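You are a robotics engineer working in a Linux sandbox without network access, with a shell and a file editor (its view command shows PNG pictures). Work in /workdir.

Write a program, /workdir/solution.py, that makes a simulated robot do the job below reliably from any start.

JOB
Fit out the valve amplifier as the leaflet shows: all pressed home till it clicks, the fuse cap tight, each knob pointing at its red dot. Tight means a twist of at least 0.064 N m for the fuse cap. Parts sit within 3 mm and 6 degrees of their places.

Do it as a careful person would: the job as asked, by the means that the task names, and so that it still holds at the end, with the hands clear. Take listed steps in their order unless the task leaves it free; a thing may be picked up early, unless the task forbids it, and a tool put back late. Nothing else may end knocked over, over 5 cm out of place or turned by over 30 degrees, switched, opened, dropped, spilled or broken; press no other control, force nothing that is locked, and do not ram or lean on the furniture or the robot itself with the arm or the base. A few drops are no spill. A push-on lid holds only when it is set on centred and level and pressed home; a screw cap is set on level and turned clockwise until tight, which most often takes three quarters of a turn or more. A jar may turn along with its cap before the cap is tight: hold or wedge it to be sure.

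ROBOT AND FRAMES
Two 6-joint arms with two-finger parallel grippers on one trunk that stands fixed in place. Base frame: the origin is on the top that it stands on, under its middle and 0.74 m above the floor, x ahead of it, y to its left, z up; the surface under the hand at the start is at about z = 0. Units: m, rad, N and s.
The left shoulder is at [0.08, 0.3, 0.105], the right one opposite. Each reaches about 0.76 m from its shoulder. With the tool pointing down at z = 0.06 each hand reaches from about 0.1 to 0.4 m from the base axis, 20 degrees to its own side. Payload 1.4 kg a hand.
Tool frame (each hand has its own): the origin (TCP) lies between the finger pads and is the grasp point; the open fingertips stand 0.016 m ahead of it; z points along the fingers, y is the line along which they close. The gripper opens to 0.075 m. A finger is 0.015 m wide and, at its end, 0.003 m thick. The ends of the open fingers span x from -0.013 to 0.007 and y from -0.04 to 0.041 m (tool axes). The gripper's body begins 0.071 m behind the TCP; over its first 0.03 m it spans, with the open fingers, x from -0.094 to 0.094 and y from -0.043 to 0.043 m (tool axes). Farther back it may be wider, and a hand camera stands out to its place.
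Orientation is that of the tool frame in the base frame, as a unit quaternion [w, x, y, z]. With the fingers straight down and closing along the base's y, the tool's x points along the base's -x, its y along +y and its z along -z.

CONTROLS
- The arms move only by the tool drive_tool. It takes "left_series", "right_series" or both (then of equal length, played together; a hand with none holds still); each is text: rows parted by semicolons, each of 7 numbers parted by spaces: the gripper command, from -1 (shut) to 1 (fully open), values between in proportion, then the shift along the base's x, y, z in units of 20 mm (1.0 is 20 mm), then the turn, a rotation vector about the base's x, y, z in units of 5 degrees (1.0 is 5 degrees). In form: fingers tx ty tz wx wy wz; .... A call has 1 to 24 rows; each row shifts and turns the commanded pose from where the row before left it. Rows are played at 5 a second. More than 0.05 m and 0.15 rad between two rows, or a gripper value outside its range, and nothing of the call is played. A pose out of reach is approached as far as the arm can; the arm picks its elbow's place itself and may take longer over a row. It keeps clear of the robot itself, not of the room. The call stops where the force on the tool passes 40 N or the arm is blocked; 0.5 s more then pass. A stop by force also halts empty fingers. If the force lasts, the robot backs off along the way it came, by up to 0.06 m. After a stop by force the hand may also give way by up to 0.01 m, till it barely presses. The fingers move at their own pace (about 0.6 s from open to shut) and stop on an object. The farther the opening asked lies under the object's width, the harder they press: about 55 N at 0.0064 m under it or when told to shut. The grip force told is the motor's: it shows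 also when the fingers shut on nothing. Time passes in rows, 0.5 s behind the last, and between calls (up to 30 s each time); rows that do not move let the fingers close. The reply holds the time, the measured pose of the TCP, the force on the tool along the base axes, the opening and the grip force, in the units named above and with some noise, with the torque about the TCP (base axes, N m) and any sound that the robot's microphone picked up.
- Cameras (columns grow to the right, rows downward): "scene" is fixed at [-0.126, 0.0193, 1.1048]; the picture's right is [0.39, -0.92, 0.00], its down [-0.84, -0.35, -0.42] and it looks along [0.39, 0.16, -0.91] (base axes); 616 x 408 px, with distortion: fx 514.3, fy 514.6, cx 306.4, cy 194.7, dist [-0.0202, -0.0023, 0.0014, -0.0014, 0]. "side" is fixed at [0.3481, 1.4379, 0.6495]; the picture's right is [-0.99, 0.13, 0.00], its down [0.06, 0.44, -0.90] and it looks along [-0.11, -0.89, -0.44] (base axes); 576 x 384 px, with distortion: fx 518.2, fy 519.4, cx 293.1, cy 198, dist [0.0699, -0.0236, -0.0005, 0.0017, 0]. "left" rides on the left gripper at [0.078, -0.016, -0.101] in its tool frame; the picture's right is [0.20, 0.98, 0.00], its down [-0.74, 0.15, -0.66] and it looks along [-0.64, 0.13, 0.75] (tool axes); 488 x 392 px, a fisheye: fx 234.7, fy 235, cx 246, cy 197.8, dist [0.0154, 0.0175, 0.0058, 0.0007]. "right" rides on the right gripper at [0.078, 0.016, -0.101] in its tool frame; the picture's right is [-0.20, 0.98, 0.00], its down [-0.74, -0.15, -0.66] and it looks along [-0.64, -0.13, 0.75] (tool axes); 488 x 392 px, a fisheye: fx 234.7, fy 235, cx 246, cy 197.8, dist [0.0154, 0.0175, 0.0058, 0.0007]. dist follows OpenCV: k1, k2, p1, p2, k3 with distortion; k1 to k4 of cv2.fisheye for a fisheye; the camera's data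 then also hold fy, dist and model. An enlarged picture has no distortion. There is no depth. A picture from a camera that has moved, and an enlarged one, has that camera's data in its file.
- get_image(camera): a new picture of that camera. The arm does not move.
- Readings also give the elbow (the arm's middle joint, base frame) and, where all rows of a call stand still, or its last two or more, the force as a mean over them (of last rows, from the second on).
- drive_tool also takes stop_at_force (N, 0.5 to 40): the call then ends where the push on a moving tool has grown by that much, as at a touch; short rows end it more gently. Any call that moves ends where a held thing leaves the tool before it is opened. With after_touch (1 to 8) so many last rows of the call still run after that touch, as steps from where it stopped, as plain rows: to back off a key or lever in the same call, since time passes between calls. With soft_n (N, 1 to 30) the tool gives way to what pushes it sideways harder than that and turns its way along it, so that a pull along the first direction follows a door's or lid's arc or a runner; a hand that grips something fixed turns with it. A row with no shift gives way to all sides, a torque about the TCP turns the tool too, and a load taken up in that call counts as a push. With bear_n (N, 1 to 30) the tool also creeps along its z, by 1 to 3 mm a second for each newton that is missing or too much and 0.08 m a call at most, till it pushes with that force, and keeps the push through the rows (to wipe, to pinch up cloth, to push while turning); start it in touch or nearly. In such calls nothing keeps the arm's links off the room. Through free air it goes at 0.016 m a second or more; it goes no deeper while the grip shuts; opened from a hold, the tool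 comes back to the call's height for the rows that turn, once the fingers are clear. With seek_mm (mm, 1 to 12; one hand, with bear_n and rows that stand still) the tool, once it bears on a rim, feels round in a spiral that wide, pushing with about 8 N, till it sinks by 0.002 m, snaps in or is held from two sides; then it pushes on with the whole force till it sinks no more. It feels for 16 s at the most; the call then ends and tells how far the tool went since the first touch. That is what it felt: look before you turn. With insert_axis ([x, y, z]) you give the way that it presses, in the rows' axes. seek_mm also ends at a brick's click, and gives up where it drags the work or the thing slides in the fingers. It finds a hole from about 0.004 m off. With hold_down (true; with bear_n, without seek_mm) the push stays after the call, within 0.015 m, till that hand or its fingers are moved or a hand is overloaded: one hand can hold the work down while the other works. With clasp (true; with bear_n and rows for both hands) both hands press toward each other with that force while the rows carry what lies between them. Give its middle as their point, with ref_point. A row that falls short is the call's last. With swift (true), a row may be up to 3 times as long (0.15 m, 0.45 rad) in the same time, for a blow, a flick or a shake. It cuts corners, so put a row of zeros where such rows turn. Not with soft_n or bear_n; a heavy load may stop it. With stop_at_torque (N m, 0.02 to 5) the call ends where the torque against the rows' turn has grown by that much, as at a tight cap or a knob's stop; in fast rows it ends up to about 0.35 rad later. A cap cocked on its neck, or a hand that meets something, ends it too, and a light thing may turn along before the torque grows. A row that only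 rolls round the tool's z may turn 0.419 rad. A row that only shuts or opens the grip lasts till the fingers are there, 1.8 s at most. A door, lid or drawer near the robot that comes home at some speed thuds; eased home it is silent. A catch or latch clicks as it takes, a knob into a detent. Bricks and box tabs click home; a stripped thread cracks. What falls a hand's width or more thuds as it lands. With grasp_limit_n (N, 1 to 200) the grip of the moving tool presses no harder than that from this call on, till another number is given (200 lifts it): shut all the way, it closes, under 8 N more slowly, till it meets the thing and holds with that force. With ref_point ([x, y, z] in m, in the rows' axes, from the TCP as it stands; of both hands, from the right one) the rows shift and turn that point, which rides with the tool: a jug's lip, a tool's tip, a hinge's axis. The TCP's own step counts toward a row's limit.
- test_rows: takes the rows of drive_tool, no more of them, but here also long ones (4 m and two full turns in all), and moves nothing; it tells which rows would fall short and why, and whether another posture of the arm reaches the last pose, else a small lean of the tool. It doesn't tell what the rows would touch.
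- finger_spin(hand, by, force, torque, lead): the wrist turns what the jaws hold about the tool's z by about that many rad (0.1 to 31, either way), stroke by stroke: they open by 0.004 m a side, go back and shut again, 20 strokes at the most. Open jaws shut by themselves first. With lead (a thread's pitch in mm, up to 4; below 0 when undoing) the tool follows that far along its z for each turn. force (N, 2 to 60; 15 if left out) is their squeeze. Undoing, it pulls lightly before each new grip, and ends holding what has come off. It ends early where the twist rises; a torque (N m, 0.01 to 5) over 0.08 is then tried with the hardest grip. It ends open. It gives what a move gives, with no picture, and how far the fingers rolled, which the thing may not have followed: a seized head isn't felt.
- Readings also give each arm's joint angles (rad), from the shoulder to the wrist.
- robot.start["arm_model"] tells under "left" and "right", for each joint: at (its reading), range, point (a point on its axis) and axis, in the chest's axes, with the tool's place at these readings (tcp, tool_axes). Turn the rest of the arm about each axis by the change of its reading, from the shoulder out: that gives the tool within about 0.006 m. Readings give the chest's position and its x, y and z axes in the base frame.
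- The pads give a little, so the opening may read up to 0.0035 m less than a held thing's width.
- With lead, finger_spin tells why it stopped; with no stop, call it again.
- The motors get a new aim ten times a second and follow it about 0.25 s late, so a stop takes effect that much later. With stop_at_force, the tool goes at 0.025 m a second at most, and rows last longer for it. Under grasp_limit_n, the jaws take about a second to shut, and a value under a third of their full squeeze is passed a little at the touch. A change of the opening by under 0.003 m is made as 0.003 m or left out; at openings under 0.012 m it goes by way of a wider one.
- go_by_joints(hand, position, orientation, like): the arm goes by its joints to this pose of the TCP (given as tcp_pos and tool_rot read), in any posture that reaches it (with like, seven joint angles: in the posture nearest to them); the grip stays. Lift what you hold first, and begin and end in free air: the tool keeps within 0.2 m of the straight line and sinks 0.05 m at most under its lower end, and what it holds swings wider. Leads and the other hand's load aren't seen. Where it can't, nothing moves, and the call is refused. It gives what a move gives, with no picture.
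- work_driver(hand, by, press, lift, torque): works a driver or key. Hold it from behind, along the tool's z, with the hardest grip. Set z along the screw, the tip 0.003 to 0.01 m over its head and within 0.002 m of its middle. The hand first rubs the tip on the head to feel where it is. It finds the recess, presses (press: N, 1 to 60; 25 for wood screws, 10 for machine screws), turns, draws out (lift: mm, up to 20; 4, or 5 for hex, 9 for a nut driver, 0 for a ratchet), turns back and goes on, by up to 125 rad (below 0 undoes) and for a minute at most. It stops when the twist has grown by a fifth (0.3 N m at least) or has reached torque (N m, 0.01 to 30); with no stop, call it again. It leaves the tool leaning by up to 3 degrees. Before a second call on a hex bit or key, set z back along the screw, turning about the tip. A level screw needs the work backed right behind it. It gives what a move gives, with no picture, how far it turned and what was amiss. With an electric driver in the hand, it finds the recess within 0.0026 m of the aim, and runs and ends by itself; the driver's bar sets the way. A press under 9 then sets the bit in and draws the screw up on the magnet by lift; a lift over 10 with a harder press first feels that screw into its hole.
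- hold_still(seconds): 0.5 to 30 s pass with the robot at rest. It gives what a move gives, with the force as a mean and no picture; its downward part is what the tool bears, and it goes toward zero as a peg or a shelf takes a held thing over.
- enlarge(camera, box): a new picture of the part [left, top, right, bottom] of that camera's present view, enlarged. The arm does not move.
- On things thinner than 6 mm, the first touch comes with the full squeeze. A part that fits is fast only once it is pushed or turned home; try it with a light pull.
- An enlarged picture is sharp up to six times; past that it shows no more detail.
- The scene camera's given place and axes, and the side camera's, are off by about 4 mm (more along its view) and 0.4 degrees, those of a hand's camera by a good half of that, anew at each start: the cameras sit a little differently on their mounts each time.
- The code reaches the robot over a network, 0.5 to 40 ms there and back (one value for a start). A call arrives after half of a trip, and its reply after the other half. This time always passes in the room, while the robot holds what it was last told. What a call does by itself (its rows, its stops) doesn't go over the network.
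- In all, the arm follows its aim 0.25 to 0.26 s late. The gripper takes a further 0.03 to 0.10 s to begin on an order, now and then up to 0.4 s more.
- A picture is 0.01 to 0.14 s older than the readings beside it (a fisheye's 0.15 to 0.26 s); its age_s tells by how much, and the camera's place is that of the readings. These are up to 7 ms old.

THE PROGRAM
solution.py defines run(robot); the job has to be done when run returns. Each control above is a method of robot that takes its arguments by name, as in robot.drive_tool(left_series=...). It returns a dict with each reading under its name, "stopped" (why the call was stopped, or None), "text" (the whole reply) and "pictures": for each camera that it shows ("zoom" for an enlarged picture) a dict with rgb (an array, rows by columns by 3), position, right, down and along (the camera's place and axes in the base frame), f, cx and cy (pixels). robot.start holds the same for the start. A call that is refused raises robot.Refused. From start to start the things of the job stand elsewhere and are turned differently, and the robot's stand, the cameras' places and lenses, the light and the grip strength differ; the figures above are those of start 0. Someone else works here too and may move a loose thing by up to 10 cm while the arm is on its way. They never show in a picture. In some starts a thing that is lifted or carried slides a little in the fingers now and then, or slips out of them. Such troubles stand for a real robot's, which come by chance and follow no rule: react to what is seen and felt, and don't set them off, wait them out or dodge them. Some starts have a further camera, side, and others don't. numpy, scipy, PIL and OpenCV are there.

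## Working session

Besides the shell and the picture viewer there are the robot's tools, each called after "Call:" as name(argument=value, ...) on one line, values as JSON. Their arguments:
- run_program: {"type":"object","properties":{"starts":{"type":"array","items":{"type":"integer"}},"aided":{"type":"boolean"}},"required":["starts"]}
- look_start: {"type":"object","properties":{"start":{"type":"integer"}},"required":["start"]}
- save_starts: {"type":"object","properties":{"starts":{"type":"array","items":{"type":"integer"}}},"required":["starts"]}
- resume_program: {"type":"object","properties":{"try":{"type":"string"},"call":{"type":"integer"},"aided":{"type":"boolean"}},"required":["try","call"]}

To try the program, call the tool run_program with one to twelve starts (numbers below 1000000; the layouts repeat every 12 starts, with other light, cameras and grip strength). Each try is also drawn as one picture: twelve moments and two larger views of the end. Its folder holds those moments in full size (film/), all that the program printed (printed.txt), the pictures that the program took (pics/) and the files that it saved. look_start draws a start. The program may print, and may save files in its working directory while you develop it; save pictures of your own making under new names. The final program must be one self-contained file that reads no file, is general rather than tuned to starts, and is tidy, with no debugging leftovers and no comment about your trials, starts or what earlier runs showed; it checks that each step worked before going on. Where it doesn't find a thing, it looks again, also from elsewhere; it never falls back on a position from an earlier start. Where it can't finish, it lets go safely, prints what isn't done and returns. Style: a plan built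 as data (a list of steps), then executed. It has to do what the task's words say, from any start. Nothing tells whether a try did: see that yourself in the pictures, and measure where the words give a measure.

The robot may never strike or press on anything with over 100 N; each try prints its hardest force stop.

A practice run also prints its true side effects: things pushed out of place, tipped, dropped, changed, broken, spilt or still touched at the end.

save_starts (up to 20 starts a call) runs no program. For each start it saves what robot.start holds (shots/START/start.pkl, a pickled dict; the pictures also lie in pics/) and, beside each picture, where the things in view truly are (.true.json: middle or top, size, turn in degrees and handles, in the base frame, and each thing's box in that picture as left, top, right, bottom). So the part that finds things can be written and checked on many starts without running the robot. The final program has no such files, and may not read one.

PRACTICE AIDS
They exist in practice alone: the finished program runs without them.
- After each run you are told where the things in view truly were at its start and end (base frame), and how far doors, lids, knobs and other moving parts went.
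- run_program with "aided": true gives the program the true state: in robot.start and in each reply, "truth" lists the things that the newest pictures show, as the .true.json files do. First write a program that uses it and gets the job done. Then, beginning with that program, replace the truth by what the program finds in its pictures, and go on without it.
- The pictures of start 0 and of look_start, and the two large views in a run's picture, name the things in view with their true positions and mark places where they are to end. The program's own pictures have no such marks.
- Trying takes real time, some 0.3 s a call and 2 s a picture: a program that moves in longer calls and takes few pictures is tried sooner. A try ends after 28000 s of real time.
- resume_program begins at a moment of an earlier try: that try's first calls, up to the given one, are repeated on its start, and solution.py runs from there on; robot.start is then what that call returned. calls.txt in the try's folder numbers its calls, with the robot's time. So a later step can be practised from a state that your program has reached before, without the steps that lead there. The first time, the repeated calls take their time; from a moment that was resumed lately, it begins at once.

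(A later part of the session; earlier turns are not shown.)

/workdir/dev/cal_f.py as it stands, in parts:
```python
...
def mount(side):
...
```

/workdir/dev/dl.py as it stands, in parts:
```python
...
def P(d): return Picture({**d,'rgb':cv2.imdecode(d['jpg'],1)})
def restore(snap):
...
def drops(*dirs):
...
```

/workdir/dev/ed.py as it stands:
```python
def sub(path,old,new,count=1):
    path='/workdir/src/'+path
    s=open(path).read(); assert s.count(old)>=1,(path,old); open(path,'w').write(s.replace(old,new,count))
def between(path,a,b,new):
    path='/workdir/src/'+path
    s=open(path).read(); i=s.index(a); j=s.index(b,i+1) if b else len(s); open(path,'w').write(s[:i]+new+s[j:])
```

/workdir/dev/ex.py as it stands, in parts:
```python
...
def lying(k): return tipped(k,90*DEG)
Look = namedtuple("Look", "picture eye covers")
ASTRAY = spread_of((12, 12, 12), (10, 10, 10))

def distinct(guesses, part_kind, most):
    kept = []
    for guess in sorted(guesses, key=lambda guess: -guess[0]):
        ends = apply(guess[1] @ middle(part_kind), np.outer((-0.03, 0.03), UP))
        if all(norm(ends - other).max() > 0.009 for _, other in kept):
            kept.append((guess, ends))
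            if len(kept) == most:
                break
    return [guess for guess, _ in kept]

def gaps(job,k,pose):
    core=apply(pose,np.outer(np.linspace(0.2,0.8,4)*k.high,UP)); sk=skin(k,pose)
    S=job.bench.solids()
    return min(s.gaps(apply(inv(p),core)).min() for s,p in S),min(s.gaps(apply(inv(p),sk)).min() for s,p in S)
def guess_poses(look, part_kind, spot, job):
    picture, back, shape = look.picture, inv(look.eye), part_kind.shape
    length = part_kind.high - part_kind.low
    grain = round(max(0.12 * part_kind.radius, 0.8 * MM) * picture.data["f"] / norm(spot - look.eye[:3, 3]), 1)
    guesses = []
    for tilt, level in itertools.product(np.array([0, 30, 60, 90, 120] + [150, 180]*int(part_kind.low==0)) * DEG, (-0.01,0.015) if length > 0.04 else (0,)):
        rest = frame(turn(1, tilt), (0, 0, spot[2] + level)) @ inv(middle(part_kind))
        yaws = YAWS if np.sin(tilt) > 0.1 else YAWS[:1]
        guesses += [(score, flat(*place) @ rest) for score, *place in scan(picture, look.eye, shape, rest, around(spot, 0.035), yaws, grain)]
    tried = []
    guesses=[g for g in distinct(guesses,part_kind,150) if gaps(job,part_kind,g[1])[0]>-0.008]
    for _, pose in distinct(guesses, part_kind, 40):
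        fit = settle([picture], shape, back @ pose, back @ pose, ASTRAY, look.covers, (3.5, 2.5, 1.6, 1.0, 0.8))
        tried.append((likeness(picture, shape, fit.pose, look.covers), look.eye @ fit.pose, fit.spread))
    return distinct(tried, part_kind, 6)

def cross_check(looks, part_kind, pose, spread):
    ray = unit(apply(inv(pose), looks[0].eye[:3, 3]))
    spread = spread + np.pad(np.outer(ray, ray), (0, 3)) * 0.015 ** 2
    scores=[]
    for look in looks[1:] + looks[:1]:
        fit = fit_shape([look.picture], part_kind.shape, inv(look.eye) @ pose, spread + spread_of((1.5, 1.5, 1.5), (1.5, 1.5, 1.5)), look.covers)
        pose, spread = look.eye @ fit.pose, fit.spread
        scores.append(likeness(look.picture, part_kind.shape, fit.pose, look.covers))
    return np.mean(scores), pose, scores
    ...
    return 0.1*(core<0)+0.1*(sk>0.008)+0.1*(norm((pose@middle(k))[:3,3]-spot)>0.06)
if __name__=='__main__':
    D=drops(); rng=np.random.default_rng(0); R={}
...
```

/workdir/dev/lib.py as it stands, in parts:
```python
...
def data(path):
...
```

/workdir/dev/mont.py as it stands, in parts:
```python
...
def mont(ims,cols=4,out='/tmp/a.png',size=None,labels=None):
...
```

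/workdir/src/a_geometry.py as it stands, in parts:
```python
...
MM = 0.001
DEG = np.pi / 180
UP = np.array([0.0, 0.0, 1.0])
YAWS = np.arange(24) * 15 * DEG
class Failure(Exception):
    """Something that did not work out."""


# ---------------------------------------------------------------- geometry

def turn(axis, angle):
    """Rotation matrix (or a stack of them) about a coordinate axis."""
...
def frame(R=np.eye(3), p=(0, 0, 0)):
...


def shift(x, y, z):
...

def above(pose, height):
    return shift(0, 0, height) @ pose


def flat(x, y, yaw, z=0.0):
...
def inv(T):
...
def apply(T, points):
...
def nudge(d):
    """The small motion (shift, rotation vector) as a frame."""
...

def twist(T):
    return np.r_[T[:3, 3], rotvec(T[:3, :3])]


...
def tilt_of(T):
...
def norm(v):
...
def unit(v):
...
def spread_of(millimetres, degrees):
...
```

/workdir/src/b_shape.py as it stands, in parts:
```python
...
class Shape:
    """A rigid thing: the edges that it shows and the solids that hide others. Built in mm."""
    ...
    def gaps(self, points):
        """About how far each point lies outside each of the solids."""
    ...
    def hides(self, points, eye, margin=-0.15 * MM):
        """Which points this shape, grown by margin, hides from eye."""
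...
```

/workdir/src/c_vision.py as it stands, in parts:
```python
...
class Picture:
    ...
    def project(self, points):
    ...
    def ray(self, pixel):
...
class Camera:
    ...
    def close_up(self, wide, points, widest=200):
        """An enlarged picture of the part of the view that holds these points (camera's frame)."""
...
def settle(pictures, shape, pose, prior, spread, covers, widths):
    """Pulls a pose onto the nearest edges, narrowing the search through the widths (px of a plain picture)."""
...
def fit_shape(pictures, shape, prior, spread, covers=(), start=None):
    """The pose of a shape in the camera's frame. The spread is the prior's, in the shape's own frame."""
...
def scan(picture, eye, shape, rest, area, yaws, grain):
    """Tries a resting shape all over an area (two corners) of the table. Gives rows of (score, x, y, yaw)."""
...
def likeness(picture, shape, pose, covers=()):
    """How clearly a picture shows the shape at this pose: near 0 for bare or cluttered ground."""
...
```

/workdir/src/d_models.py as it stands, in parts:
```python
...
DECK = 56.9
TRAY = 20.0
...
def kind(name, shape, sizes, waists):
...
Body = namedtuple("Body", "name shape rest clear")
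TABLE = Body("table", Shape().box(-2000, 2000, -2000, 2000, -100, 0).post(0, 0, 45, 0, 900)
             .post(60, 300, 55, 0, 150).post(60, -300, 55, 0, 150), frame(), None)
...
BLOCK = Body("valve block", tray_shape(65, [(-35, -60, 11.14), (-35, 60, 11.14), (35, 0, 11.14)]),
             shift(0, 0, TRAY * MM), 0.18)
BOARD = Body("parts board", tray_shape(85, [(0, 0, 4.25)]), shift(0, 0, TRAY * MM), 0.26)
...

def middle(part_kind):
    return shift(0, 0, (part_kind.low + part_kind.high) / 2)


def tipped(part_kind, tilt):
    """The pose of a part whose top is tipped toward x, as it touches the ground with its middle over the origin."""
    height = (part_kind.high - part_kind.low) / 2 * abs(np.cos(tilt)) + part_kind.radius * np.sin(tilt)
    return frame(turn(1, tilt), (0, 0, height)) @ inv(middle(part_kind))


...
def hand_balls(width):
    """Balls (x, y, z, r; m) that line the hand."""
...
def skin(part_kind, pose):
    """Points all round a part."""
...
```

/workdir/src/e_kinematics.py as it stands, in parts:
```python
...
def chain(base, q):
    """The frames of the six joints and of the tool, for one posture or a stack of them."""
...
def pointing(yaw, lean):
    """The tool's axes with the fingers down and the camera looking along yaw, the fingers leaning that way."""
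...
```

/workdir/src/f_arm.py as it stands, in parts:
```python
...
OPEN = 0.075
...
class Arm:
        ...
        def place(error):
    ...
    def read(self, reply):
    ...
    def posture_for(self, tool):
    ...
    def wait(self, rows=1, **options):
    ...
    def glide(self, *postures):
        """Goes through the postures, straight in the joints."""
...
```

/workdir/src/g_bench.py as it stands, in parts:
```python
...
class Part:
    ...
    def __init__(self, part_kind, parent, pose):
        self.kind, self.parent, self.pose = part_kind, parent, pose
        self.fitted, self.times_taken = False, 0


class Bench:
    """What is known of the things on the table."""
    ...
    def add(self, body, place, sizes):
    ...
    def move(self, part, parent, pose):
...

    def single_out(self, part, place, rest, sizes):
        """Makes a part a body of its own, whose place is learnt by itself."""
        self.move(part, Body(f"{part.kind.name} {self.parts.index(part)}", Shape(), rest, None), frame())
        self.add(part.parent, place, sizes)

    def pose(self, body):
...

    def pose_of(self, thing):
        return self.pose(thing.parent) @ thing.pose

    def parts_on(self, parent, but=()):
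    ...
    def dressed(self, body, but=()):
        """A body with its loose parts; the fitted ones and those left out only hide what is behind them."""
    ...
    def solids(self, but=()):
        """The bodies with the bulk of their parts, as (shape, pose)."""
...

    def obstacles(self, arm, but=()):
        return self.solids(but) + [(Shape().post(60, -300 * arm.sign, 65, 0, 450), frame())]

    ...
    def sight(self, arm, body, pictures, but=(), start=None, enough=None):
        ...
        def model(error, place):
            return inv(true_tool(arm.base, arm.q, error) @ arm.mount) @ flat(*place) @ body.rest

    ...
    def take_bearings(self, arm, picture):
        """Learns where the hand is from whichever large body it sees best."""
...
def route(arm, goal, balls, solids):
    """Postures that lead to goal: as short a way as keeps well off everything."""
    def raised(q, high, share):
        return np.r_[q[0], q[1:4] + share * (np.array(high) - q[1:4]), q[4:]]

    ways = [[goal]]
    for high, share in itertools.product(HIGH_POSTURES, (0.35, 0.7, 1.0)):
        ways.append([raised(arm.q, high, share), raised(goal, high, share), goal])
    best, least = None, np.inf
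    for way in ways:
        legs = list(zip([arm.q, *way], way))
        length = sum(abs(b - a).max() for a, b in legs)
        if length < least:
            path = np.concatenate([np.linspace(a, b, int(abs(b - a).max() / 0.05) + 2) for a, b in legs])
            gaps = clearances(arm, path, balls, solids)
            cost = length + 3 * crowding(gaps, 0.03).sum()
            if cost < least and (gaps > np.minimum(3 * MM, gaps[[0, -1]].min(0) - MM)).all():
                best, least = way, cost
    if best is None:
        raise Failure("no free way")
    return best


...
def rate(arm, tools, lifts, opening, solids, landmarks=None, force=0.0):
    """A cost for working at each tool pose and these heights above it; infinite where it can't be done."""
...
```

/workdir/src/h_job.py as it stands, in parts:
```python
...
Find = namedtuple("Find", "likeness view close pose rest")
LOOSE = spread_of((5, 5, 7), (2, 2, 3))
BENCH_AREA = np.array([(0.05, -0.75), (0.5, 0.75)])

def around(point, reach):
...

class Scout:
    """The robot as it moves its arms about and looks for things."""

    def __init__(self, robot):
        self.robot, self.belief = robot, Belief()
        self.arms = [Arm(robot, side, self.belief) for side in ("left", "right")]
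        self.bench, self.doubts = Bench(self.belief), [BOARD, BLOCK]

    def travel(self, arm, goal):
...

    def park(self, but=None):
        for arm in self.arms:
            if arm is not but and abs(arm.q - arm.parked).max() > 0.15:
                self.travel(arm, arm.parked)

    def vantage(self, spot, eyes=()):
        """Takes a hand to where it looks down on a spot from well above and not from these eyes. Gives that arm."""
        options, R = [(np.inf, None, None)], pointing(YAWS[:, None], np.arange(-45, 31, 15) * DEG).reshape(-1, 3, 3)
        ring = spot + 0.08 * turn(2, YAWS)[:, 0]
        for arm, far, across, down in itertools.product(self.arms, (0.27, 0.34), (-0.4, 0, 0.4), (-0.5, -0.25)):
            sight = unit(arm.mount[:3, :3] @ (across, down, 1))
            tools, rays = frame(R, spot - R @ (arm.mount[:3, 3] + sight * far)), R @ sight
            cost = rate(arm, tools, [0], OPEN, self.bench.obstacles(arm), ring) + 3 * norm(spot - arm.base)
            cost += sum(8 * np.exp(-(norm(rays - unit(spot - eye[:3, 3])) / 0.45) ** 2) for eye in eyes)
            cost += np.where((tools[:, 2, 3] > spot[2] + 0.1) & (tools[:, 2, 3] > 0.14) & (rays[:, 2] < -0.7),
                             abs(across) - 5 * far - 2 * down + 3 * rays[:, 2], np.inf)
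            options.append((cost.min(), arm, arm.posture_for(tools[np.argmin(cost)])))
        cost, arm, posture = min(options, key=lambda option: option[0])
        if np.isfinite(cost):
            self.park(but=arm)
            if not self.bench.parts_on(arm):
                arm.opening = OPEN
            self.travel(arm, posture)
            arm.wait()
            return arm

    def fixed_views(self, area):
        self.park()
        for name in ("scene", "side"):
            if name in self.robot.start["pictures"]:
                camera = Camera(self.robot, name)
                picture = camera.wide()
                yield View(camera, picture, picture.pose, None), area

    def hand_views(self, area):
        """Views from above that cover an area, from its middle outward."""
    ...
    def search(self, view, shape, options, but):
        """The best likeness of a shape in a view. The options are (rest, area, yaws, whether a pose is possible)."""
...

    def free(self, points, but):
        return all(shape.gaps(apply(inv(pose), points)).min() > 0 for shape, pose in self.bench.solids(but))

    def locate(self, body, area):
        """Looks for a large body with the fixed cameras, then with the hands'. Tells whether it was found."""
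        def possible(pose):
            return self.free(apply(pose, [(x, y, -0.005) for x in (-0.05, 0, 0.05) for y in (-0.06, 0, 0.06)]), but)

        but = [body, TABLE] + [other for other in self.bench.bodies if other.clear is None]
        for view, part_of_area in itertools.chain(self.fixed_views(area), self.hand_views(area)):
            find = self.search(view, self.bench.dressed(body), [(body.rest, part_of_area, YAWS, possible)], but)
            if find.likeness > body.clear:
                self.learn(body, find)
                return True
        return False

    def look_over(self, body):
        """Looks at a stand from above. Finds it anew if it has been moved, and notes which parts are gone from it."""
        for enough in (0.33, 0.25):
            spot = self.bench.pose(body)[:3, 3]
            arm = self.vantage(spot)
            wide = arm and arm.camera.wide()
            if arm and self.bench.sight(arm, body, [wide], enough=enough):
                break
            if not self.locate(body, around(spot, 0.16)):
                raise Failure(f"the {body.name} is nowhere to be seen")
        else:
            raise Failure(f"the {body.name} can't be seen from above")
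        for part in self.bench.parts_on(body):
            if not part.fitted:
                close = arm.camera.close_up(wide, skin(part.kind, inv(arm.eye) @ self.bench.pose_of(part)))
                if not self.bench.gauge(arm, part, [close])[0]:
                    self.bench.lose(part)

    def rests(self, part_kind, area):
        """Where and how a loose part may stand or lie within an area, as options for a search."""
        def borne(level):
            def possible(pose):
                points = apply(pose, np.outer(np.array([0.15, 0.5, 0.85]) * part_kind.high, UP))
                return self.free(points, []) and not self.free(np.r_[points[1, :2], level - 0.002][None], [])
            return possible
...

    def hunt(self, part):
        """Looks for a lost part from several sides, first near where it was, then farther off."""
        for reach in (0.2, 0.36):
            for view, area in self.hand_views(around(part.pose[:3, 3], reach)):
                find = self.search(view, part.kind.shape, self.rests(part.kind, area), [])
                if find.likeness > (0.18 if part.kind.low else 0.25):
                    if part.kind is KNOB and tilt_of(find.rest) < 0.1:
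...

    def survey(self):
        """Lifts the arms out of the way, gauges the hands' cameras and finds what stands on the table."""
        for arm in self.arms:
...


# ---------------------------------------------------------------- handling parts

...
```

View /workdir/runs/027_start101/film.png

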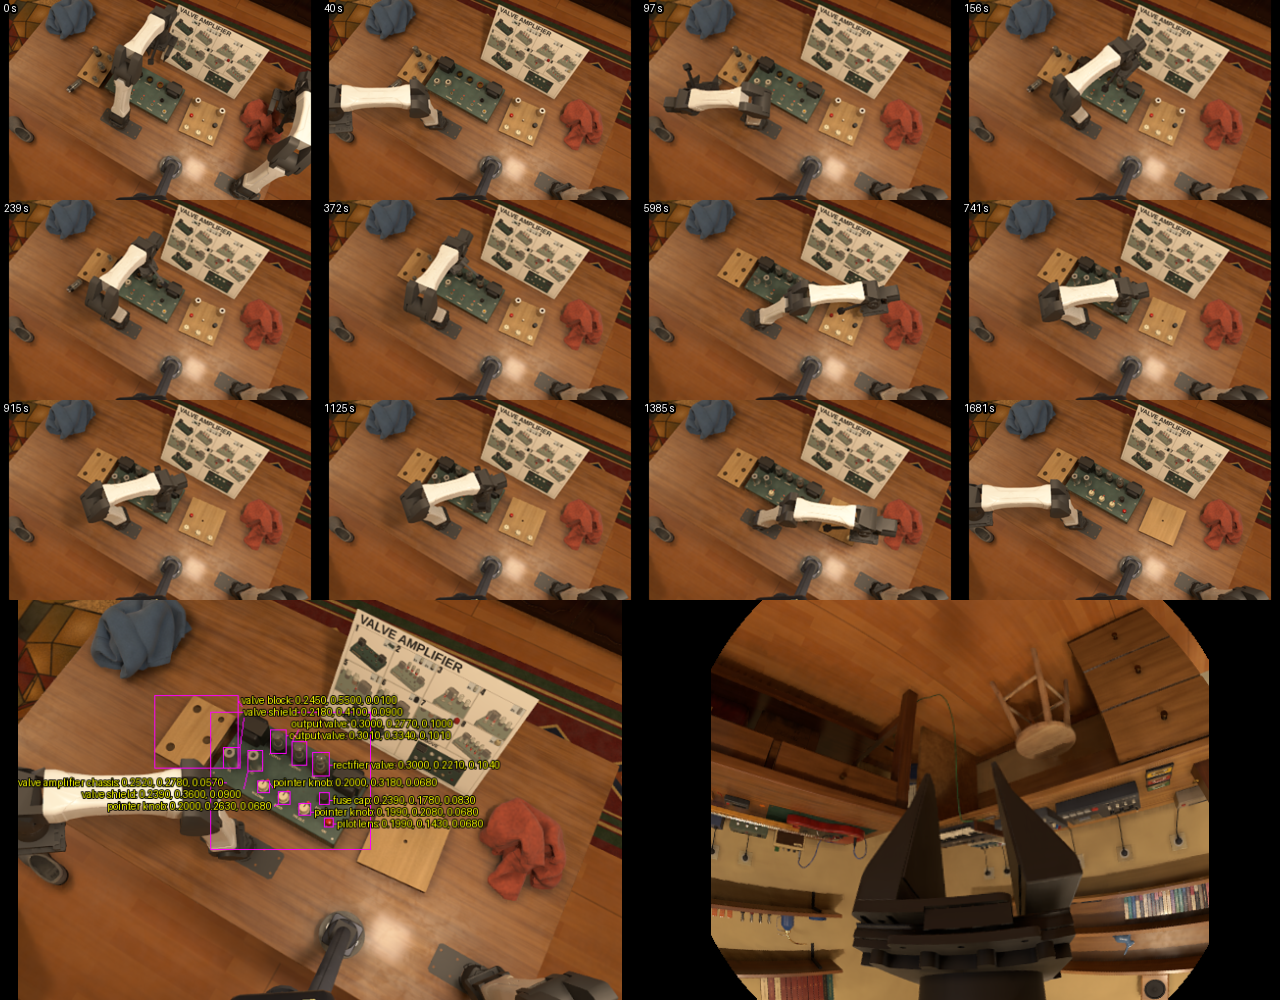

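```bash
cd /workdir; ls runs | tail -5; ls runs/027_start101; wc -l src/*.py; cp solution.py /workdir/dev/fallback_027.py; cat runs/027_start101/printed.txt
```

```text
026_start68
026_start69
027_start100
027_start101
027_start102
calls.txt
film
film.png
pics
printed.txt
solution.py
  116 src/a_geometry.py
  148 src/b_shape.py
  246 src/c_vision.py
  183 src/d_models.py
  133 src/e_kinematics.py
  175 src/f_arm.py
  184 src/g_bench.py
  499 src/h_job.py
  263 src/i_work.py
 1947 total
outer shield: the hand does not get to the valve shield
left knob: the knob is not where it was
middle knob: the knob does not go in
The amplifier is fitted out.
```

```bash
cd /workdir/dev; cat > ch.py <<'E'
from dl import *
def gap(b,points,but=()):
    return np.min([shape.gaps(apply(inv(pose), points)).min(0) for shape, pose in b.solids(but)], 0)
def landing(b,start,way,radius):
    path=start+np.outer(np.arange(0,2,0.002),way)
    return path[np.argmax(gap(b,path)<radius)]
def changed(job,before,now,k,TH=6,FL=0.05,R=0.075):
    change=now.tones-before.tones
    change=norm(cv2.GaussianBlur(change-np.median(change,(0,1)),(0,0),0.8)*(1,0.6,0.6))
    change=np.clip(change-FL-3*np.median(change),0,0.2)
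    for arm in job.arms:
        joints=apply(inv(now.pose),[F[:3,3] for F in chain(arm.base,arm.q)])
        for point in np.linspace(joints[:-1],joints[1:],8).reshape(-1,3):
            if point[2]>0.1: cv2.circle(change,now.project(point).astype(int),int(R*now.data['f']/point[2]),0,-1)
    size=(k.high-k.low)/2*now.data['f']/now.pose[2,3]
    out=[]; ch0=change.copy()
    for _ in range(12):
        mass=cv2.GaussianBlur(change,(0,0),0.6*size)*2*np.pi*(0.6*size)**2
        _,most,_,pixel=cv2.minMaxLoc(mass)
        if most<0.3: break
        cv2.circle(change,pixel,int(1.3*size+8),0,-1)
        out.append((most,landing(job.bench,now.pose[:3,3],now.pose[:3,:3]@now.ray(pixel),0.8*k.radius),pixel))
    return out,ch0
if __name__=='__main__':
    D=drops(); ims=[]; lab=[]
    for i,r in enumerate(D):
        if not r['mine']: continue
        job=restore(r['after']); k=r['kind']; c=np.array(r['mine'][0]['centre'])
        for a in job.arms: assert abs(a.q-a.parked).max()<0.2
        H,ch=changed(job,P(r['ref'][0]),P(r['now'][0]),k)
        last=(job.bench.parts[r['part']].pose@middle(k))[:3,3]
        H.sort(key=lambda h:norm(h[1]-last))
        d=[norm(h[1][:2]-c[:2])/MM for h in H]; j=int(np.argmin(d)) if d else -1
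        print(i,k.name[:9],'n',len(H),'rank',j,'off',((H[j][1]-c)/MM).round(0) if H else None,'mass',[round(h[0],1) for h in H],'fall',round(norm(last[:2]-c[:2])/MM),'BAD' if not H or d[j]>28 else '')
E
python ch.py
```

```text
0 rectifier n 2 rank 0 off [29.  7.  6.] mass [34.5, 42.4] fall 48 BAD
1 valve shi n 3 rank 0 off [ 4.  1. -5.] mass [30.2, 14.4, 0.4] fall 88 
2 valve shi n 5 rank 0 off [ 8.  5. -3.] mass [24.9, 1.2, 28.7, 1.0, 3.5] fall 41 
3 fuse cap n 2 rank 0 off [  1. -12.  -5.] mass [6.3, 0.4] fall 76 
4 pilot len n 3 rank 0 off [ 6.  3. -3.] mass [3.8, 3.7, 0.6] fall 23 
5 knob n 4 rank 1 off [-28.  -0.  12.] mass [4.1, 4.2, 2.2, 4.0] fall 53 BAD
6 knob n 2 rank 0 off [ 3. -0. -3.] mass [2.7, 4.0] fall 54 
7 rectifier n 3 rank 2 off [-353. -253.  813.] mass [46.1, 96.3, 4.6] fall 64 BAD
8 output va n 3 rank 0 off [-365. -269.  824.] mass [3.1, 104.2, 116.2] fall 73 BAD
9 output va n 3 rank 2 off [-317. -283.  879.] mass [36.7, 64.7, 1.9] fall 83 BAD
10 valve shi n 3 rank 1 off [ 3.  5. -5.] mass [58.2, 66.4, 0.6] fall 234 
11 fuse n 1 rank 0 off [  9.   3. -15.] mass [3.2] fall 26 
12 pilot len n 2 rank 1 off [ 9.  5. -3.] mass [7.2, 7.1] fall 54 
13 knob n 8 rank 0 off [-106. -234.  -36.] mass [7.2, 3.7, 0.7, 0.4, 6.6, 0.4, 5.6, 8.2] fall 69 BAD
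14 rectifier n 2 rank 0 off [-4. -7. -4.] mass [99.7, 78.1] fall 79 
15 output va n 3 rank 1 off [179. -18.  16.] mass [0.6, 106.4, 5.9] fall 228 BAD
16 preamp va n 3 rank 0 off [-6. -4. -5.] mass [22.8, 27.3, 3.8] fall 85 
17 preamp va n 4 rank 2 off [-4. -2. -2.] mass [61.8, 4.3, 40.1, 27.2] fall 88 
18 valve shi n 5 rank 1 off [-1.  1. -6.] mass [0.3, 64.2, 3.8, 4.9, 57.3] fall 67 
19 fuse n 2 rank 0 off [ -4.  -4. -14.] mass [4.7, 1.0] fall 35 
20 fuse cap n 3 rank 0 off [-2. -0. -5.] mass [14.8, 1.0, 14.4] fall 48 
21 pilot len n 4 rank 1 off [-3. -2. -2.] mass [7.1, 7.1, 3.6, 1.1] fall 156 
22 knob n 5 rank 0 off [-1. -3. -1.] mass [6.7, 7.1, 1.9, 1.5, 2.7] fall 62 
23 knob n 12 rank 0 off [-2. -1. -3.] mass [8.1, 7.1, 1.3, 3.6, 2.0, 7.9, 4.2, 8.2, 1.4, 0.8, 3.1, 0.9] fall 21 
24 preamp va n 3 rank 0 off [-278.  406.   -2.] mass [0.6, 31.2, 30.1] fall 152 BAD
25 preamp va n 4 rank 2 off [-319. -161.  841.] mass [1.3, 0.4, 27.1, 29.6] fall 11 BAD
26 valve shi n 1 rank 0 off [ -1. -21. -22.] mass [60.3] fall 62 
27 valve shi n 3 rank 0 off [-295.  -78.  -16.] mass [1.6, 29.5, 63.0] fall 100 BAD
28 pilot len n 2 rank 0 off [-318. -108.  841.] mass [7.2, 7.0] fall 36 BAD
29 knob n 2 rank 0 off [-266.  -71.  843.] mass [8.0, 7.3] fall 88 BAD
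30 output va n 5 rank 0 off [210. -40.  17.] mass [45.9, 62.6, 0.4, 2.4, 2.7] fall 293 BAD
31 preamp va n 6 rank 0 off [ 22. 125. -38.] mass [16.9, 2.0, 14.9, 6.4, 0.5, 18.2] fall 27 BAD
32 preamp va n 1 rank 0 off [-380.  259.  -22.] mass [14.2] fall 105 BAD
33 valve shi n 6 rank 1 off [ 112. -201.  -40.] mass [0.3, 34.1, 13.0, 44.4, 6.1, 1.9] fall 81 BAD
34 valve shi n 6 rank 0 off [ -74. -376.   16.] mass [36.3, 11.6, 44.6, 7.0, 2.2, 0.3] fall 32 BAD
35 fuse n 8 rank 0 off [ 14.   2. -15.] mass [2.4, 0.4, 0.6, 3.1, 7.7, 0.5, 7.7, 2.8] fall 34 
36 fuse cap n 9 rank 0 off [17. -5. -5.] mass [7.8, 0.4, 0.7, 2.1, 6.5, 0.4, 1.5, 5.3, 2.1] fall 46 
37 pilot len n 4 rank 0 off [11.  3. -2.] mass [4.3, 4.4, 1.3, 0.4] fall 129 
38 knob n 7 rank 0 off [13.  5. -3.] mass [5.0, 4.5, 5.1, 0.3, 3.3, 1.9, 2.2] fall 85 
39 knob n 10 rank 1 off [15.  6. -3.] mass [4.9, 4.1, 4.5, 0.3, 0.7, 1.2, 4.7, 0.9, 3.2, 1.6] fall 101 
40 rectifier n 2 rank 1 off [-120.  -75.  896.] mass [95.8, 110.5] fall 68 BAD
41 output va n 2 rank 1 off [160. -33.  17.] mass [2.8, 103.0] fall 206 BAD
42 preamp va n 3 rank 0 off [ 0. -2. -2.] mass [41.4, 32.3, 0.4] fall 141 
43 preamp va n 2 rank 0 off [-13. -13.  52.] mass [25.9, 30.9] fall 50 
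44 valve shi n 4 rank 0 off [179. -83. 261.] mass [0.4, 1.1, 64.9, 50.3] fall 56 BAD
45 valve shi n 2 rank 0 off [-295.   96.  897.] mass [67.0, 72.7] fall 82 BAD
46 fuse n 2 rank 0 off [ 1. -5. -1.] mass [8.0, 2.5] fall 76 
47 fuse cap n 8 rank 0 off [ 56. -39.  -3.] mass [9.0, 16.7, 18.1, 2.7, 1.5, 12.6, 16.0, 0.3] fall 148 BAD
48 pilot len n 2 rank 0 off [ 2. -5. -3.] mass [8.1, 8.0] fall 265 
49 knob n 3 rank 0 off [ 1. -5. -1.] mass [8.9, 7.8, 0.5] fall 118 
50 knob n 2 rank 0 off [-1. -5. -2.] mass [9.1, 7.3] fall 18 
51 output va n 2 rank 0 off [ 5.  2. -4.] mass [66.5, 53.5] fall 256 
52 output va n 2 rank 0 off [ 2.  0. -5.] mass [70.0, 55.1] fall 105 
53 preamp va n 4 rank 1 off [ 4.  1. -3.] mass [22.8, 27.4, 0.6, 20.0] fall 141 
54 preamp va n 2 rank 0 off [-0.  1. -3.] mass [28.7, 20.0] fall 230 
55 valve shi n 4 rank 0 off [ 2.  7. -4.] mass [45.2, 43.2, 0.5, 11.8] fall 54 
56 valve shi n 6 rank 1 off [ 7.  7. -4.] mass [21.9, 41.5, 1.2, 46.9, 40.8, 14.4] fall 103 
57 fuse n 2 rank 0 off [ 3.  2. -1.] mass [3.9, 6.7] fall 7 
58 fuse cap n 7 rank 0 off [ 3.  6. -5.] mass [10.0, 0.7, 1.9, 5.0, 9.4, 0.3, 4.2] fall 119 
59 knob n 12 rank 7 off [ 0. -0. -0.] mass [5.3, 5.4, 3.9, 1.2, 3.0, 3.9, 0.3, 5.2, 1.4, 1.0, 2.7, 0.3] fall 176 
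60 knob n 8 rank 1 off [ 1.  1. -0.] mass [1.3, 5.2, 4.9, 4.0, 5.1, 5.2, 3.1, 2.4] fall 51 
61 preamp va n 2 rank 1 off [-5.  1. -2.] mass [1.5, 30.6] fall 102 
62 preamp va n 2 rank 0 off [  0.   9. -21.] mass [15.6, 21.9] fall 13 
63 valve shi n 4 rank 1 off [ 2.  6. -4.] mass [35.9, 42.9, 1.6, 9.5] fall 162 
64 valve shi n 5 rank 2 off [-11.   5.  -4.] mass [39.8, 4.8, 47.8, 0.9, 12.3] fall 223 
65 fuse n 4 rank 1 off [-7.  1. -1.] mass [0.8, 3.2, 1.4, 2.3] fall 63 
66 fuse cap n 4 rank 0 off [-1. -1. -6.] mass [9.2, 8.9, 1.3, 2.4] fall 83 
67 pilot len n 5 rank 0 off [ 1.  1. -2.] mass [4.6, 4.5, 0.5, 0.9, 3.4] fall 80 
68 knob n 4 rank 0 off [ 2. -2. -3.] mass [4.8, 4.8, 0.7, 2.0] fall 79 
69 knob n 5 rank 0 off [-2.  5. -3.] mass [4.5, 4.4, 0.4, 0.8, 3.3] fall 136 
```

```bash
cd /workdir/dev; python - <<'E'
import re
s=open('ch.py').read()
s=s.replace("path=start+np.outer(np.arange(0,2,0.002),way)","path=start+np.outer((np.arange(0.16,-0.01,-0.002)-start[2])/way[2],way)")
s=s.replace("'BAD' if not H or d[j]>28 else '')","""'BAD' if not H or d[j]>28 else '') if (not H or d[j]>20 or j>1) else 0
        if not H or d[j]>20:
            now=P(r['now'][0]); u,v=now.project(apply(inv(now.pose),c)).astype(int)
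            for im in (P(r['ref'][0]).rgb,now.rgb.copy(),np.dstack([(ch*1270).astype(np.uint8)]*3)):
                if im.ndim==3 and im is not now.rgb:
                    for h in H: cv2.circle(im,h[2],1,(0,255,0),-1)
                ims.append(np.pad(im,((60,60),(60,60),(0,0)))[v:v+120,u:u+120]); lab.append(str(i))
    mont(ims,9,'/tmp/m.png',(160,160),lab)""")
open('ch.py','w').write(s)
E
python ch.py
```

```text
0 rectifier n 2 rank 0 off [29.  7.  7.] mass [34.5, 42.4] fall 48 BAD
5 knob n 4 rank 1 off [-28.   0.  13.] mass [4.1, 4.2, 2.2, 4.0] fall 53 BAD
7 rectifier n 3 rank 0 off [  2.  21. -34.] mass [96.3, 46.1, 4.6] fall 64 
8 output va n 3 rank 1 off [ -7. -49.   9.] mass [104.2, 3.1, 116.2] fall 73 BAD
15 output va n 3 rank 1 off [179. -19.  17.] mass [0.6, 106.4, 5.9] fall 228 BAD
17 preamp va n 4 rank 2 off [-4. -2. -2.] mass [61.8, 4.3, 40.1, 27.2] fall 88 
26 valve shi n 1 rank 0 off [ -1. -21. -22.] mass [60.3] fall 62 
30 output va n 5 rank 0 off [210. -40.  17.] mass [45.9, 62.6, 0.4, 2.4, 2.7] fall 293 BAD
32 preamp va n 1 rank 0 off [-380.  259.  -22.] mass [14.2] fall 105 BAD
41 output va n 2 rank 1 off [160. -33.  17.] mass [2.8, 103.0] fall 206 BAD
59 knob n 12 rank 7 off [ 0. -0. -1.] mass [5.3, 5.4, 3.9, 1.2, 3.0, 3.9, 0.3, 5.2, 1.4, 1.0, 2.7, 0.3] fall 176 
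64 valve shi n 5 rank 2 off [-11.   5.  -4.] mass [39.8, 4.8, 47.8, 0.9, 12.3] fall 223 
```

View /tmp/m.png

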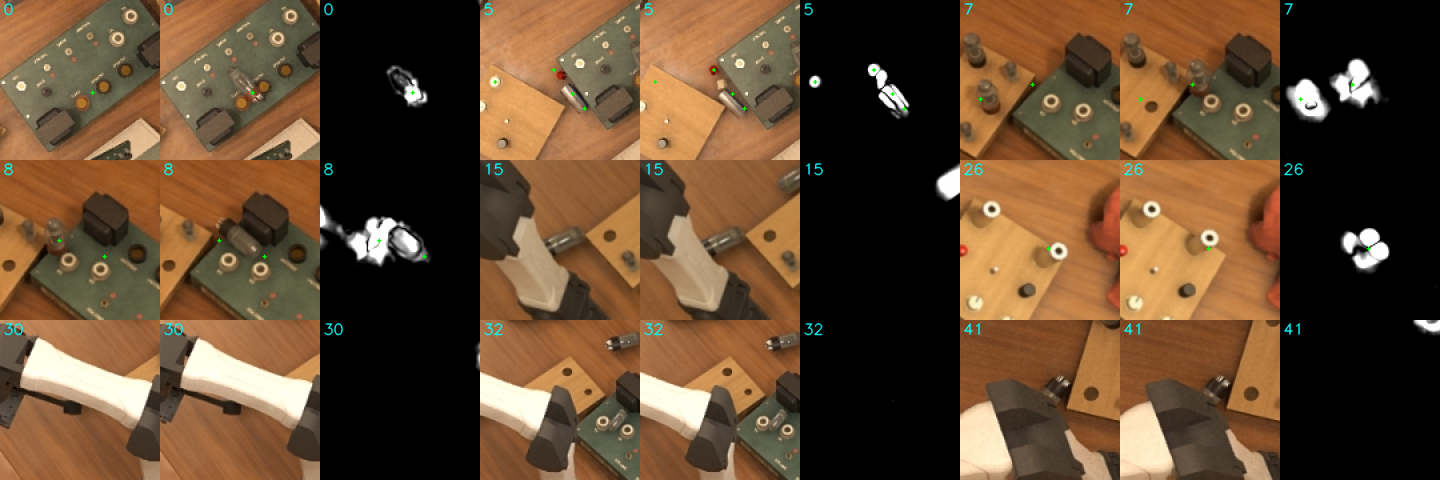

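```bash
cd /workdir/dev; python - <<'E'
from ed import *
s=open('/workdir/src/h_job.py').read(); i=s.index('# ---------------------------------------------------------------- handling parts')
open('/workdir/src/h1_find.py','w').write(s[:i]); open('/workdir/src/h2_handle.py','w').write(s[i:])
import os; os.remove('/workdir/src/h_job.py')

sub('a_geometry.py','''    """Something that did not work out."""
''','''    """Something that did not work out."""


class Missing(Failure):
    """Something that was looked for all over in vain."""
''')
sub('a_geometry.py','''    return shift(0, 0, height) @ pose
''','''    return frame(p=np.multiply.outer(height, UP)) @ pose
''')
sub('a_geometry.py','''def twist(T):''','''def posed(place):
    """The frame at x, y and yaw, which may be followed by z and two small tilts."""
    x, y, yaw, z, *tilts = np.pad(place, (0, 6 - len(place)))
    return flat(x, y, yaw, z) @ nudge(np.r_[0, 0, 0, tilts, 0])


def twist(T):''')

sub('d_models.py','''def middle(part_kind):''','''def length(part_kind):
    return part_kind.high - part_kind.low


def middle(part_kind):''')
sub('d_models.py','(part_kind.high - part_kind.low) / 2 * abs','length(part_kind) / 2 * abs')

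sub('g_bench.py','self.fitted, self.times_taken = False, 0','self.fitted, self.times_taken, self.times_missed, self.span = False, 0, 0, part_kind.width')
between('g_bench.py','    def single_out','    def pose_of','''    def single_out(self, part, pose, sizes):
        """Makes a part a body of its own, whose place is learnt by itself."""
        x, y, z = (pose @ middle(part.kind))[:3, 3]
        self.move(part, Body(f"{part.kind.name} {self.parts.index(part)}", Shape(), shift(-x, -y, -z) @ pose, None), frame())
        self.add(part.parent, (x, y, 0, z, 0, 0), sizes)

    def pose(self, body):
        if isinstance(body, Arm):
            return body.tool
        return frame() if body is None else posed(self.belief[body.name]) @ body.rest

''')
sub('g_bench.py','@ flat(*place) @ body.rest','@ posed(place) @ body.rest')
sub('g_bench.py','''    def obstacles(self''','''    def gap(self, points, but=()):
        """How far each point is from the nearest solid."""
        gaps = [shape.gaps(apply(inv(pose), points.reshape(-1, 3))).min(0) for shape, pose in self.solids(but)]
        return np.min(gaps, 0).reshape(points.shape[:-1])

    def landing(self, start, way, radius):
        """Where a ball that comes down along a line first meets something."""
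        path = start + np.outer((np.arange(min(start[2], 0.16), -0.01, -0.002) - start[2]) / way[2], way)
        return path[np.argmax(self.gap(path) < radius)]

    def hidden(self, spot, eyes):
        return np.any([shape.hides(apply(inv(pose), eyes), apply(inv(pose), spot)) for shape, pose in self.solids()], 0)

    def obstacles(self''')
sub('g_bench.py','''    """Postures that lead to goal: as short a way as keeps well off everything."""''','''    """Postures that lead to goal, by as short a way as keeps well off everything; None if there is none."""''')
sub('g_bench.py','''    if best is None:
        raise Failure("no free way")
''','')
sub('g_bench.py','''        length = sum(abs(b - a).max() for a, b in legs)
        if length < least:''','''        far = sum(abs(b - a).max() for a, b in legs)
        if far < least:''')
sub('g_bench.py','cost = length + 3','cost = far + 3')

F='h1_find.py'
sub(F,'''LOOSE = spread_of((5, 5, 7), (2, 2, 3))
''','''Look = namedtuple("Look", "picture eye covers")
Guess = namedtuple("Guess", "score pose spread", defaults=(None, None))
LOOSE = spread_of((5, 5, 7), (2, 2, 3))
ASTRAY = spread_of((12, 12, 12), (10, 10, 10))
''')
sub(F,'''class Scout:''','''def distinct(guesses, part_kind, most):
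    """The best few guesses at a part's pose that differ from each other."""
    kept, seen = [], []
    for guess in sorted(guesses, key=lambda guess: -guess.score):
        ends = apply(guess.pose @ middle(part_kind), np.outer((-0.03, 0.03), UP))
        if len(kept) < most and all(norm(ends - other).max() > 0.009 for other in seen):
            kept.append(guess)
            seen.append(ends)
    return kept


def cross_check(looks, part_kind, guess):
    """Follows a guess from the first look through the others and back."""
    ray = unit(apply(inv(guess.pose), looks[0].eye[:3, 3]))
    pose, spread, scores = guess.pose, guess.spread + np.pad(np.outer(ray, ray), (0, 3)) * 0.015 ** 2, []
    for picture, eye, covers in looks[1:] + looks[:1]:
        spread = spread + spread_of((1.5, 1.5, 1.5), (1.5, 1.5, 1.5))
        fit = fit_shape([picture], part_kind.shape, inv(eye) @ pose, spread, covers)
        pose, spread = eye @ fit.pose, fit.spread
        scores.append(likeness(picture, part_kind.shape, fit.pose, covers))
    return Guess(np.mean(scores), pose)


def at_rest(part_kind, pose):
    """A found pose, set level and onto what bears it where it nearly is so, and the doubt about its place."""
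    tilt, sizes = tilt_of(pose), np.array([3 * MM, 3 * MM, 4 * DEG, 3 * MM, 4 * DEG, 4 * DEG])
    square = np.round(tilt / (90 * DEG)) * 90 * DEG
    if abs(tilt - square) < 7 * DEG and (part_kind.low == 0 or square == 0):
        tilt, sizes[4:] = square, 0.5 * DEG
    R = turn(2, np.arctan2(pose[1, 2], pose[0, 2])) @ turn(1, tilt)
    pose = frame(R, (pose @ middle(part_kind))[:3, 3]) @ inv(middle(part_kind))
    for level in np.array([0, TRAY, DECK]) * MM - skin(part_kind, pose)[:, 2].min():
        if abs(level) < 0.004:
            pose, sizes[3] = above(pose, level), 0.7 * MM
    return pose, sizes


class Scout:''')
between(F,'        self.bench, self.doubts','    def park','''        self.bench, self.doubts, self.memory = Bench(self.belief), [BOARD, BLOCK], None

    def way_to(self, arm, goal):
        held = [np.pad(skin(part.kind, part.pose), ((0, 0), (0, 1))) for part in self.bench.parts_on(arm)]
        balls = np.concatenate([hand_balls(max(arm.opening, arm.width)), *held])
        return route(arm, goal, balls, self.bench.obstacles(arm))

    def travel(self, arm, goal):
        for _ in range(3):
            way = self.way_to(arm, goal)
            if way is None:
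                raise Failure(f"the {arm.side} arm has no free way")
            arm.glide(*way)
            if abs(arm.q - goal).max() < 0.12:
                return
        raise Failure(f"the {arm.side} arm does not get there")

''')
between(F,'    def vantage','    def fixed_views','''    def overview(self):
        self.park()
        return Camera(self.robot, "scene").wide()

    def vantage(self, spot, eyes=()):
        """Takes a hand to where it looks down on a spot from well above and not from these eyes. Gives that arm."""
        options, R = [], pointing(YAWS[:, None], np.arange(-45, 31, 15) * DEG).reshape(-1, 3, 3)
        ring = spot + 0.08 * turn(2, YAWS)[:, 0]
        for arm, far, across, down in itertools.product(self.arms, (0.27, 0.34), (-0.4, 0, 0.4), (-0.5, -0.25)):
            sight = unit(arm.mount[:3, :3] @ (across, down, 1))
            tools, rays = frame(R, spot - R @ (arm.mount[:3, 3] + sight * far)), R @ sight
            cost = rate(arm, tools, [0], OPEN, self.bench.obstacles(arm), ring) + 3 * norm(spot - arm.base)
            cost += sum(8 * np.exp(-(norm(rays - unit(spot - eye[:3, 3])) / 0.45) ** 2) for eye in eyes)
            cost += 6 * self.bench.hidden(spot + 0.005 * UP, spot - rays * far)
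            cost += np.where((tools[:, 2, 3] > spot[2] + 0.1) & (tools[:, 2, 3] > 0.14) & (rays[:, 2] < -0.7),
                             abs(across) - 5 * far - 2 * down + 3 * rays[:, 2], np.inf)
            options.append((cost.min(), arm, arm.posture_for(tools[np.argmin(cost)])))
        for cost, arm, posture in sorted(options, key=lambda option: option[0]):
            if np.isfinite(cost) and self.way_to(arm, posture):
                self.park(but=arm)
                if not self.bench.parts_on(arm):
                    arm.opening = OPEN
                self.travel(arm, posture)
                arm.wait()
                return arm

''')
between(F,'    def free(','    def locate','')
sub(F,'''            return self.free(apply(pose, [(x, y, -0.005) for x in (-0.05, 0, 0.05) for y in (-0.06, 0, 0.06)]), but)

        but = [body, TABLE] + [other for other in self.bench.bodies if other.clear is None]
''','''            points = apply(pose, [(x, y, -0.005) for x in (-0.05, 0, 0.05) for y in (-0.06, 0, 0.06)])
            return self.bench.gap(points, but).min() > 0

        but = [body] + [other for other in self.bench.bodies if other.clear is None and other is not TABLE]
''')
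sub(F,'''find = self.search(view, self.bench.dressed(body), [(body.rest, part_of_area, YAWS, possible)], but)''','''find = self.search(view, self.bench.dressed(body), [(body.rest, part_of_area, YAWS, possible)], but)''')
sub(F,'''raise Failure(f"the {body.name} is nowhere to be seen")''','''raise Missing(f"the {body.name} is nowhere to be seen")''',2)
sub(F,'''                return self.free(points, []) and not self.free(np.r_[points[1, :2], level - 0.002][None], [])''','''                gaps = self.bench.gap(np.r_[points, [(*points[1, :2], level - 0.002)]])
                return gaps[:3].min() > 0 > gaps[3]''')
between(F,'    def hunt(','    def survey','''    def glimpses(self, part, reach):
        """Spots at which wide views from the hands show something like a part, within reach of where it was."""
        for view, area in self.hand_views(around(part.pose[:3, 3], reach)):
            find = self.search(view, part.kind.shape, self.rests(part.kind, area), [])
            if find.likeness > 0.13:
                yield (view.eye @ find.pose @ middle(part.kind))[:3, 3]

    def changes(self, part):
        """The spots that look changed to the scene camera, and the one under the part's last pose: the likeliest first."""
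        picture, start = self.overview(), (part.pose @ middle(part.kind))[:3, 3]
        change = picture.tones - self.memory.tones
        change = norm(cv2.GaussianBlur(change - np.median(change, (0, 1)), (0, 0), 0.8) * (1, 0.6, 0.6))
        change = np.clip(change - 0.05 - 3 * np.median(change), 0, 0.2)
        for arm in self.arms:
            joints = apply(inv(picture.pose), [F[:3, 3] for F in chain(arm.base, arm.q)])
            for point in np.linspace(joints[:-1], joints[1:], 8).reshape(-1, 3):
                cv2.circle(change, picture.project(point).astype(int), int(0.075 * picture.data["f"] / point[2]), 0, -1)
        size = 0.3 * length(part.kind) * picture.data["f"] / picture.pose[2, 3]
        below = self.bench.landing(start, -UP, part.kind.radius)
        found = [(2 * (start - below)[2] - length(part.kind), below)]
        for _ in range(10):
            _, mass, _, pixel = cv2.minMaxLoc(cv2.GaussianBlur(change, (0, 0), size) * 2 * np.pi * size ** 2)
            cv2.circle(change, pixel, int(2.2 * size + 8), 0, -1)
            spot = self.bench.landing(picture.pose[:3, 3], picture.pose[:3, :3] @ picture.ray(pixel), part.kind.radius)
            if mass > 0.3:
                found.append((norm((spot - start)[:2]) + 0.1 * size / mass, spot))
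        yield from (spot for _, spot in sorted(found, key=lambda pair: pair[0]))

    def guess_poses(self, look, part_kind, spot):
        """The few poses near a spot, at any tilt, in which a part best fits one close picture."""
        (picture, eye, covers), shape, guesses = look, part_kind.shape, []
        grain = round(max(0.12 * part_kind.radius, 0.8 * MM) * picture.data["f"] / norm(spot - eye[:3, 3]), 1)
        for tilt in np.arange(0, 121 if part_kind.low else 181, 30) * DEG:
            for level in spot[2] + np.array((-0.01, 0.015) if length(part_kind) > 0.04 else (0,)):
                rest = frame(turn(1, tilt), (0, 0, level)) @ inv(middle(part_kind))
                found = scan(picture, eye, shape, rest, around(spot, 0.035), YAWS if np.sin(tilt) > 0.1 else [0], grain)
                guesses += [Guess(score, flat(*place) @ rest) for score, *place in found]
        guesses = [guess for guess in distinct(guesses, part_kind, 150) if self.room(part_kind, guess.pose) > -0.008]
        fits = [settle([picture], shape, pose, pose, ASTRAY, covers, (3.5, 2.5, 1.6, 1.0, 0.8))
                for pose in (inv(eye) @ guess.pose for guess in guesses[:40])]
        return distinct([Guess(likeness(picture, shape, fit.pose, covers), eye @ fit.pose, fit.spread) for fit in fits],
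                        part_kind, 6)

    def room(self, part_kind, pose):
        """How far a part's axis would be from everything else."""
        return self.bench.gap(apply(pose, np.outer(np.linspace(0.2, 0.8, 4) * part_kind.high, UP))).min()

    def examine(self, part_kind, spot):
        """Looks closely at a spot from three sides and gives the best guess at a part there."""
        looks, ring = [], spot + (0.025 + length(part_kind) / 2) * turn(2, YAWS)[:, 0]
        while len(looks) < 3 and (arm := self.vantage(spot, [look.eye for look in looks])):
            wide = arm.camera.wide()
            self.bench.take_bearings(arm, wide)
            close = arm.camera.close_up(wide, apply(inv(arm.eye), ring), 370)
            close.faintest /= 2
            looks.append(Look(close, arm.eye, self.bench.covers(arm.eye, arm)))
        guesses = [Guess(0.0)]
        for k, look in enumerate(looks):
            for guess in self.guess_poses(look, part_kind, spot):
                score, pose, _ = cross_check(looks[k:] + looks[:k], part_kind, guess)
                faults = (self.room(part_kind, pose) < 0, self.bench.gap(skin(part_kind, pose)).min() > 0.008,
                          norm((pose @ middle(part_kind))[:3, 3] - spot) > 0.06)
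                guesses.append(Guess(score - 0.1 * np.sum(faults), pose))
        return max(guesses, key=lambda guess: guess.score)

    def hunt(self, part):
        """Looks for a lost part: where the scene has changed, then all round where it was, then farther off."""
        best, examined, wary = Guess(0.0), [], 0.05 * min(part.times_missed, 2)
        for spots, enough in ((self.changes(part), 0.18 + wary), (self.glimpses(part, 0.2), 0.17 + wary),
                              (self.glimpses(part, 0.36), 0.16)):
            for spot in spots:
                if all(norm(spot - other) > 0.02 for other in examined):
                    examined.append(spot)
                    best = max(best, self.examine(part.kind, spot), key=lambda guess: guess.score)
                    if best.score > 0.21 + wary:
                        break
            if best.score > enough:
                return self.bench.single_out(part, *at_rest(part.kind, best.pose))
        raise Missing(f"the {part.kind.name} is nowhere to be seen")

''')
E
grep -n "free(" /workdir/src/*.py; grep -n "length" /workdir/src/*.py
```

```text
/workdir/src/h2_handle.py:269:                if self.free(np.maximum(points, (-np.inf, -np.inf, (TRAY + 3) * MM)), [part]):
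/workdir/src/h2_handle.py:297:                if self.free((skin(part.kind, pose)[:, None] + room).reshape(-1, 3), [part, TABLE]):
/workdir/src/d_models.py:129:def length(part_kind):
/workdir/src/d_models.py:139:    height = length(part_kind) / 2 * abs(np.cos(tilt)) + part_kind.radius * np.sin(tilt)
/workdir/src/h1_find.py:237:        size = 0.3 * length(part.kind) * picture.data["f"] / picture.pose[2, 3]
/workdir/src/h1_find.py:239:        found = [(2 * (start - below)[2] - length(part.kind), below)]
/workdir/src/h1_find.py:253:            for level in spot[2] + np.array((-0.01, 0.015) if length(part_kind) > 0.04 else (0,)):
/workdir/src/h1_find.py:269:        looks, ring = [], spot + (0.025 + length(part_kind) / 2) * turn(2, YAWS)[:, 0]
```

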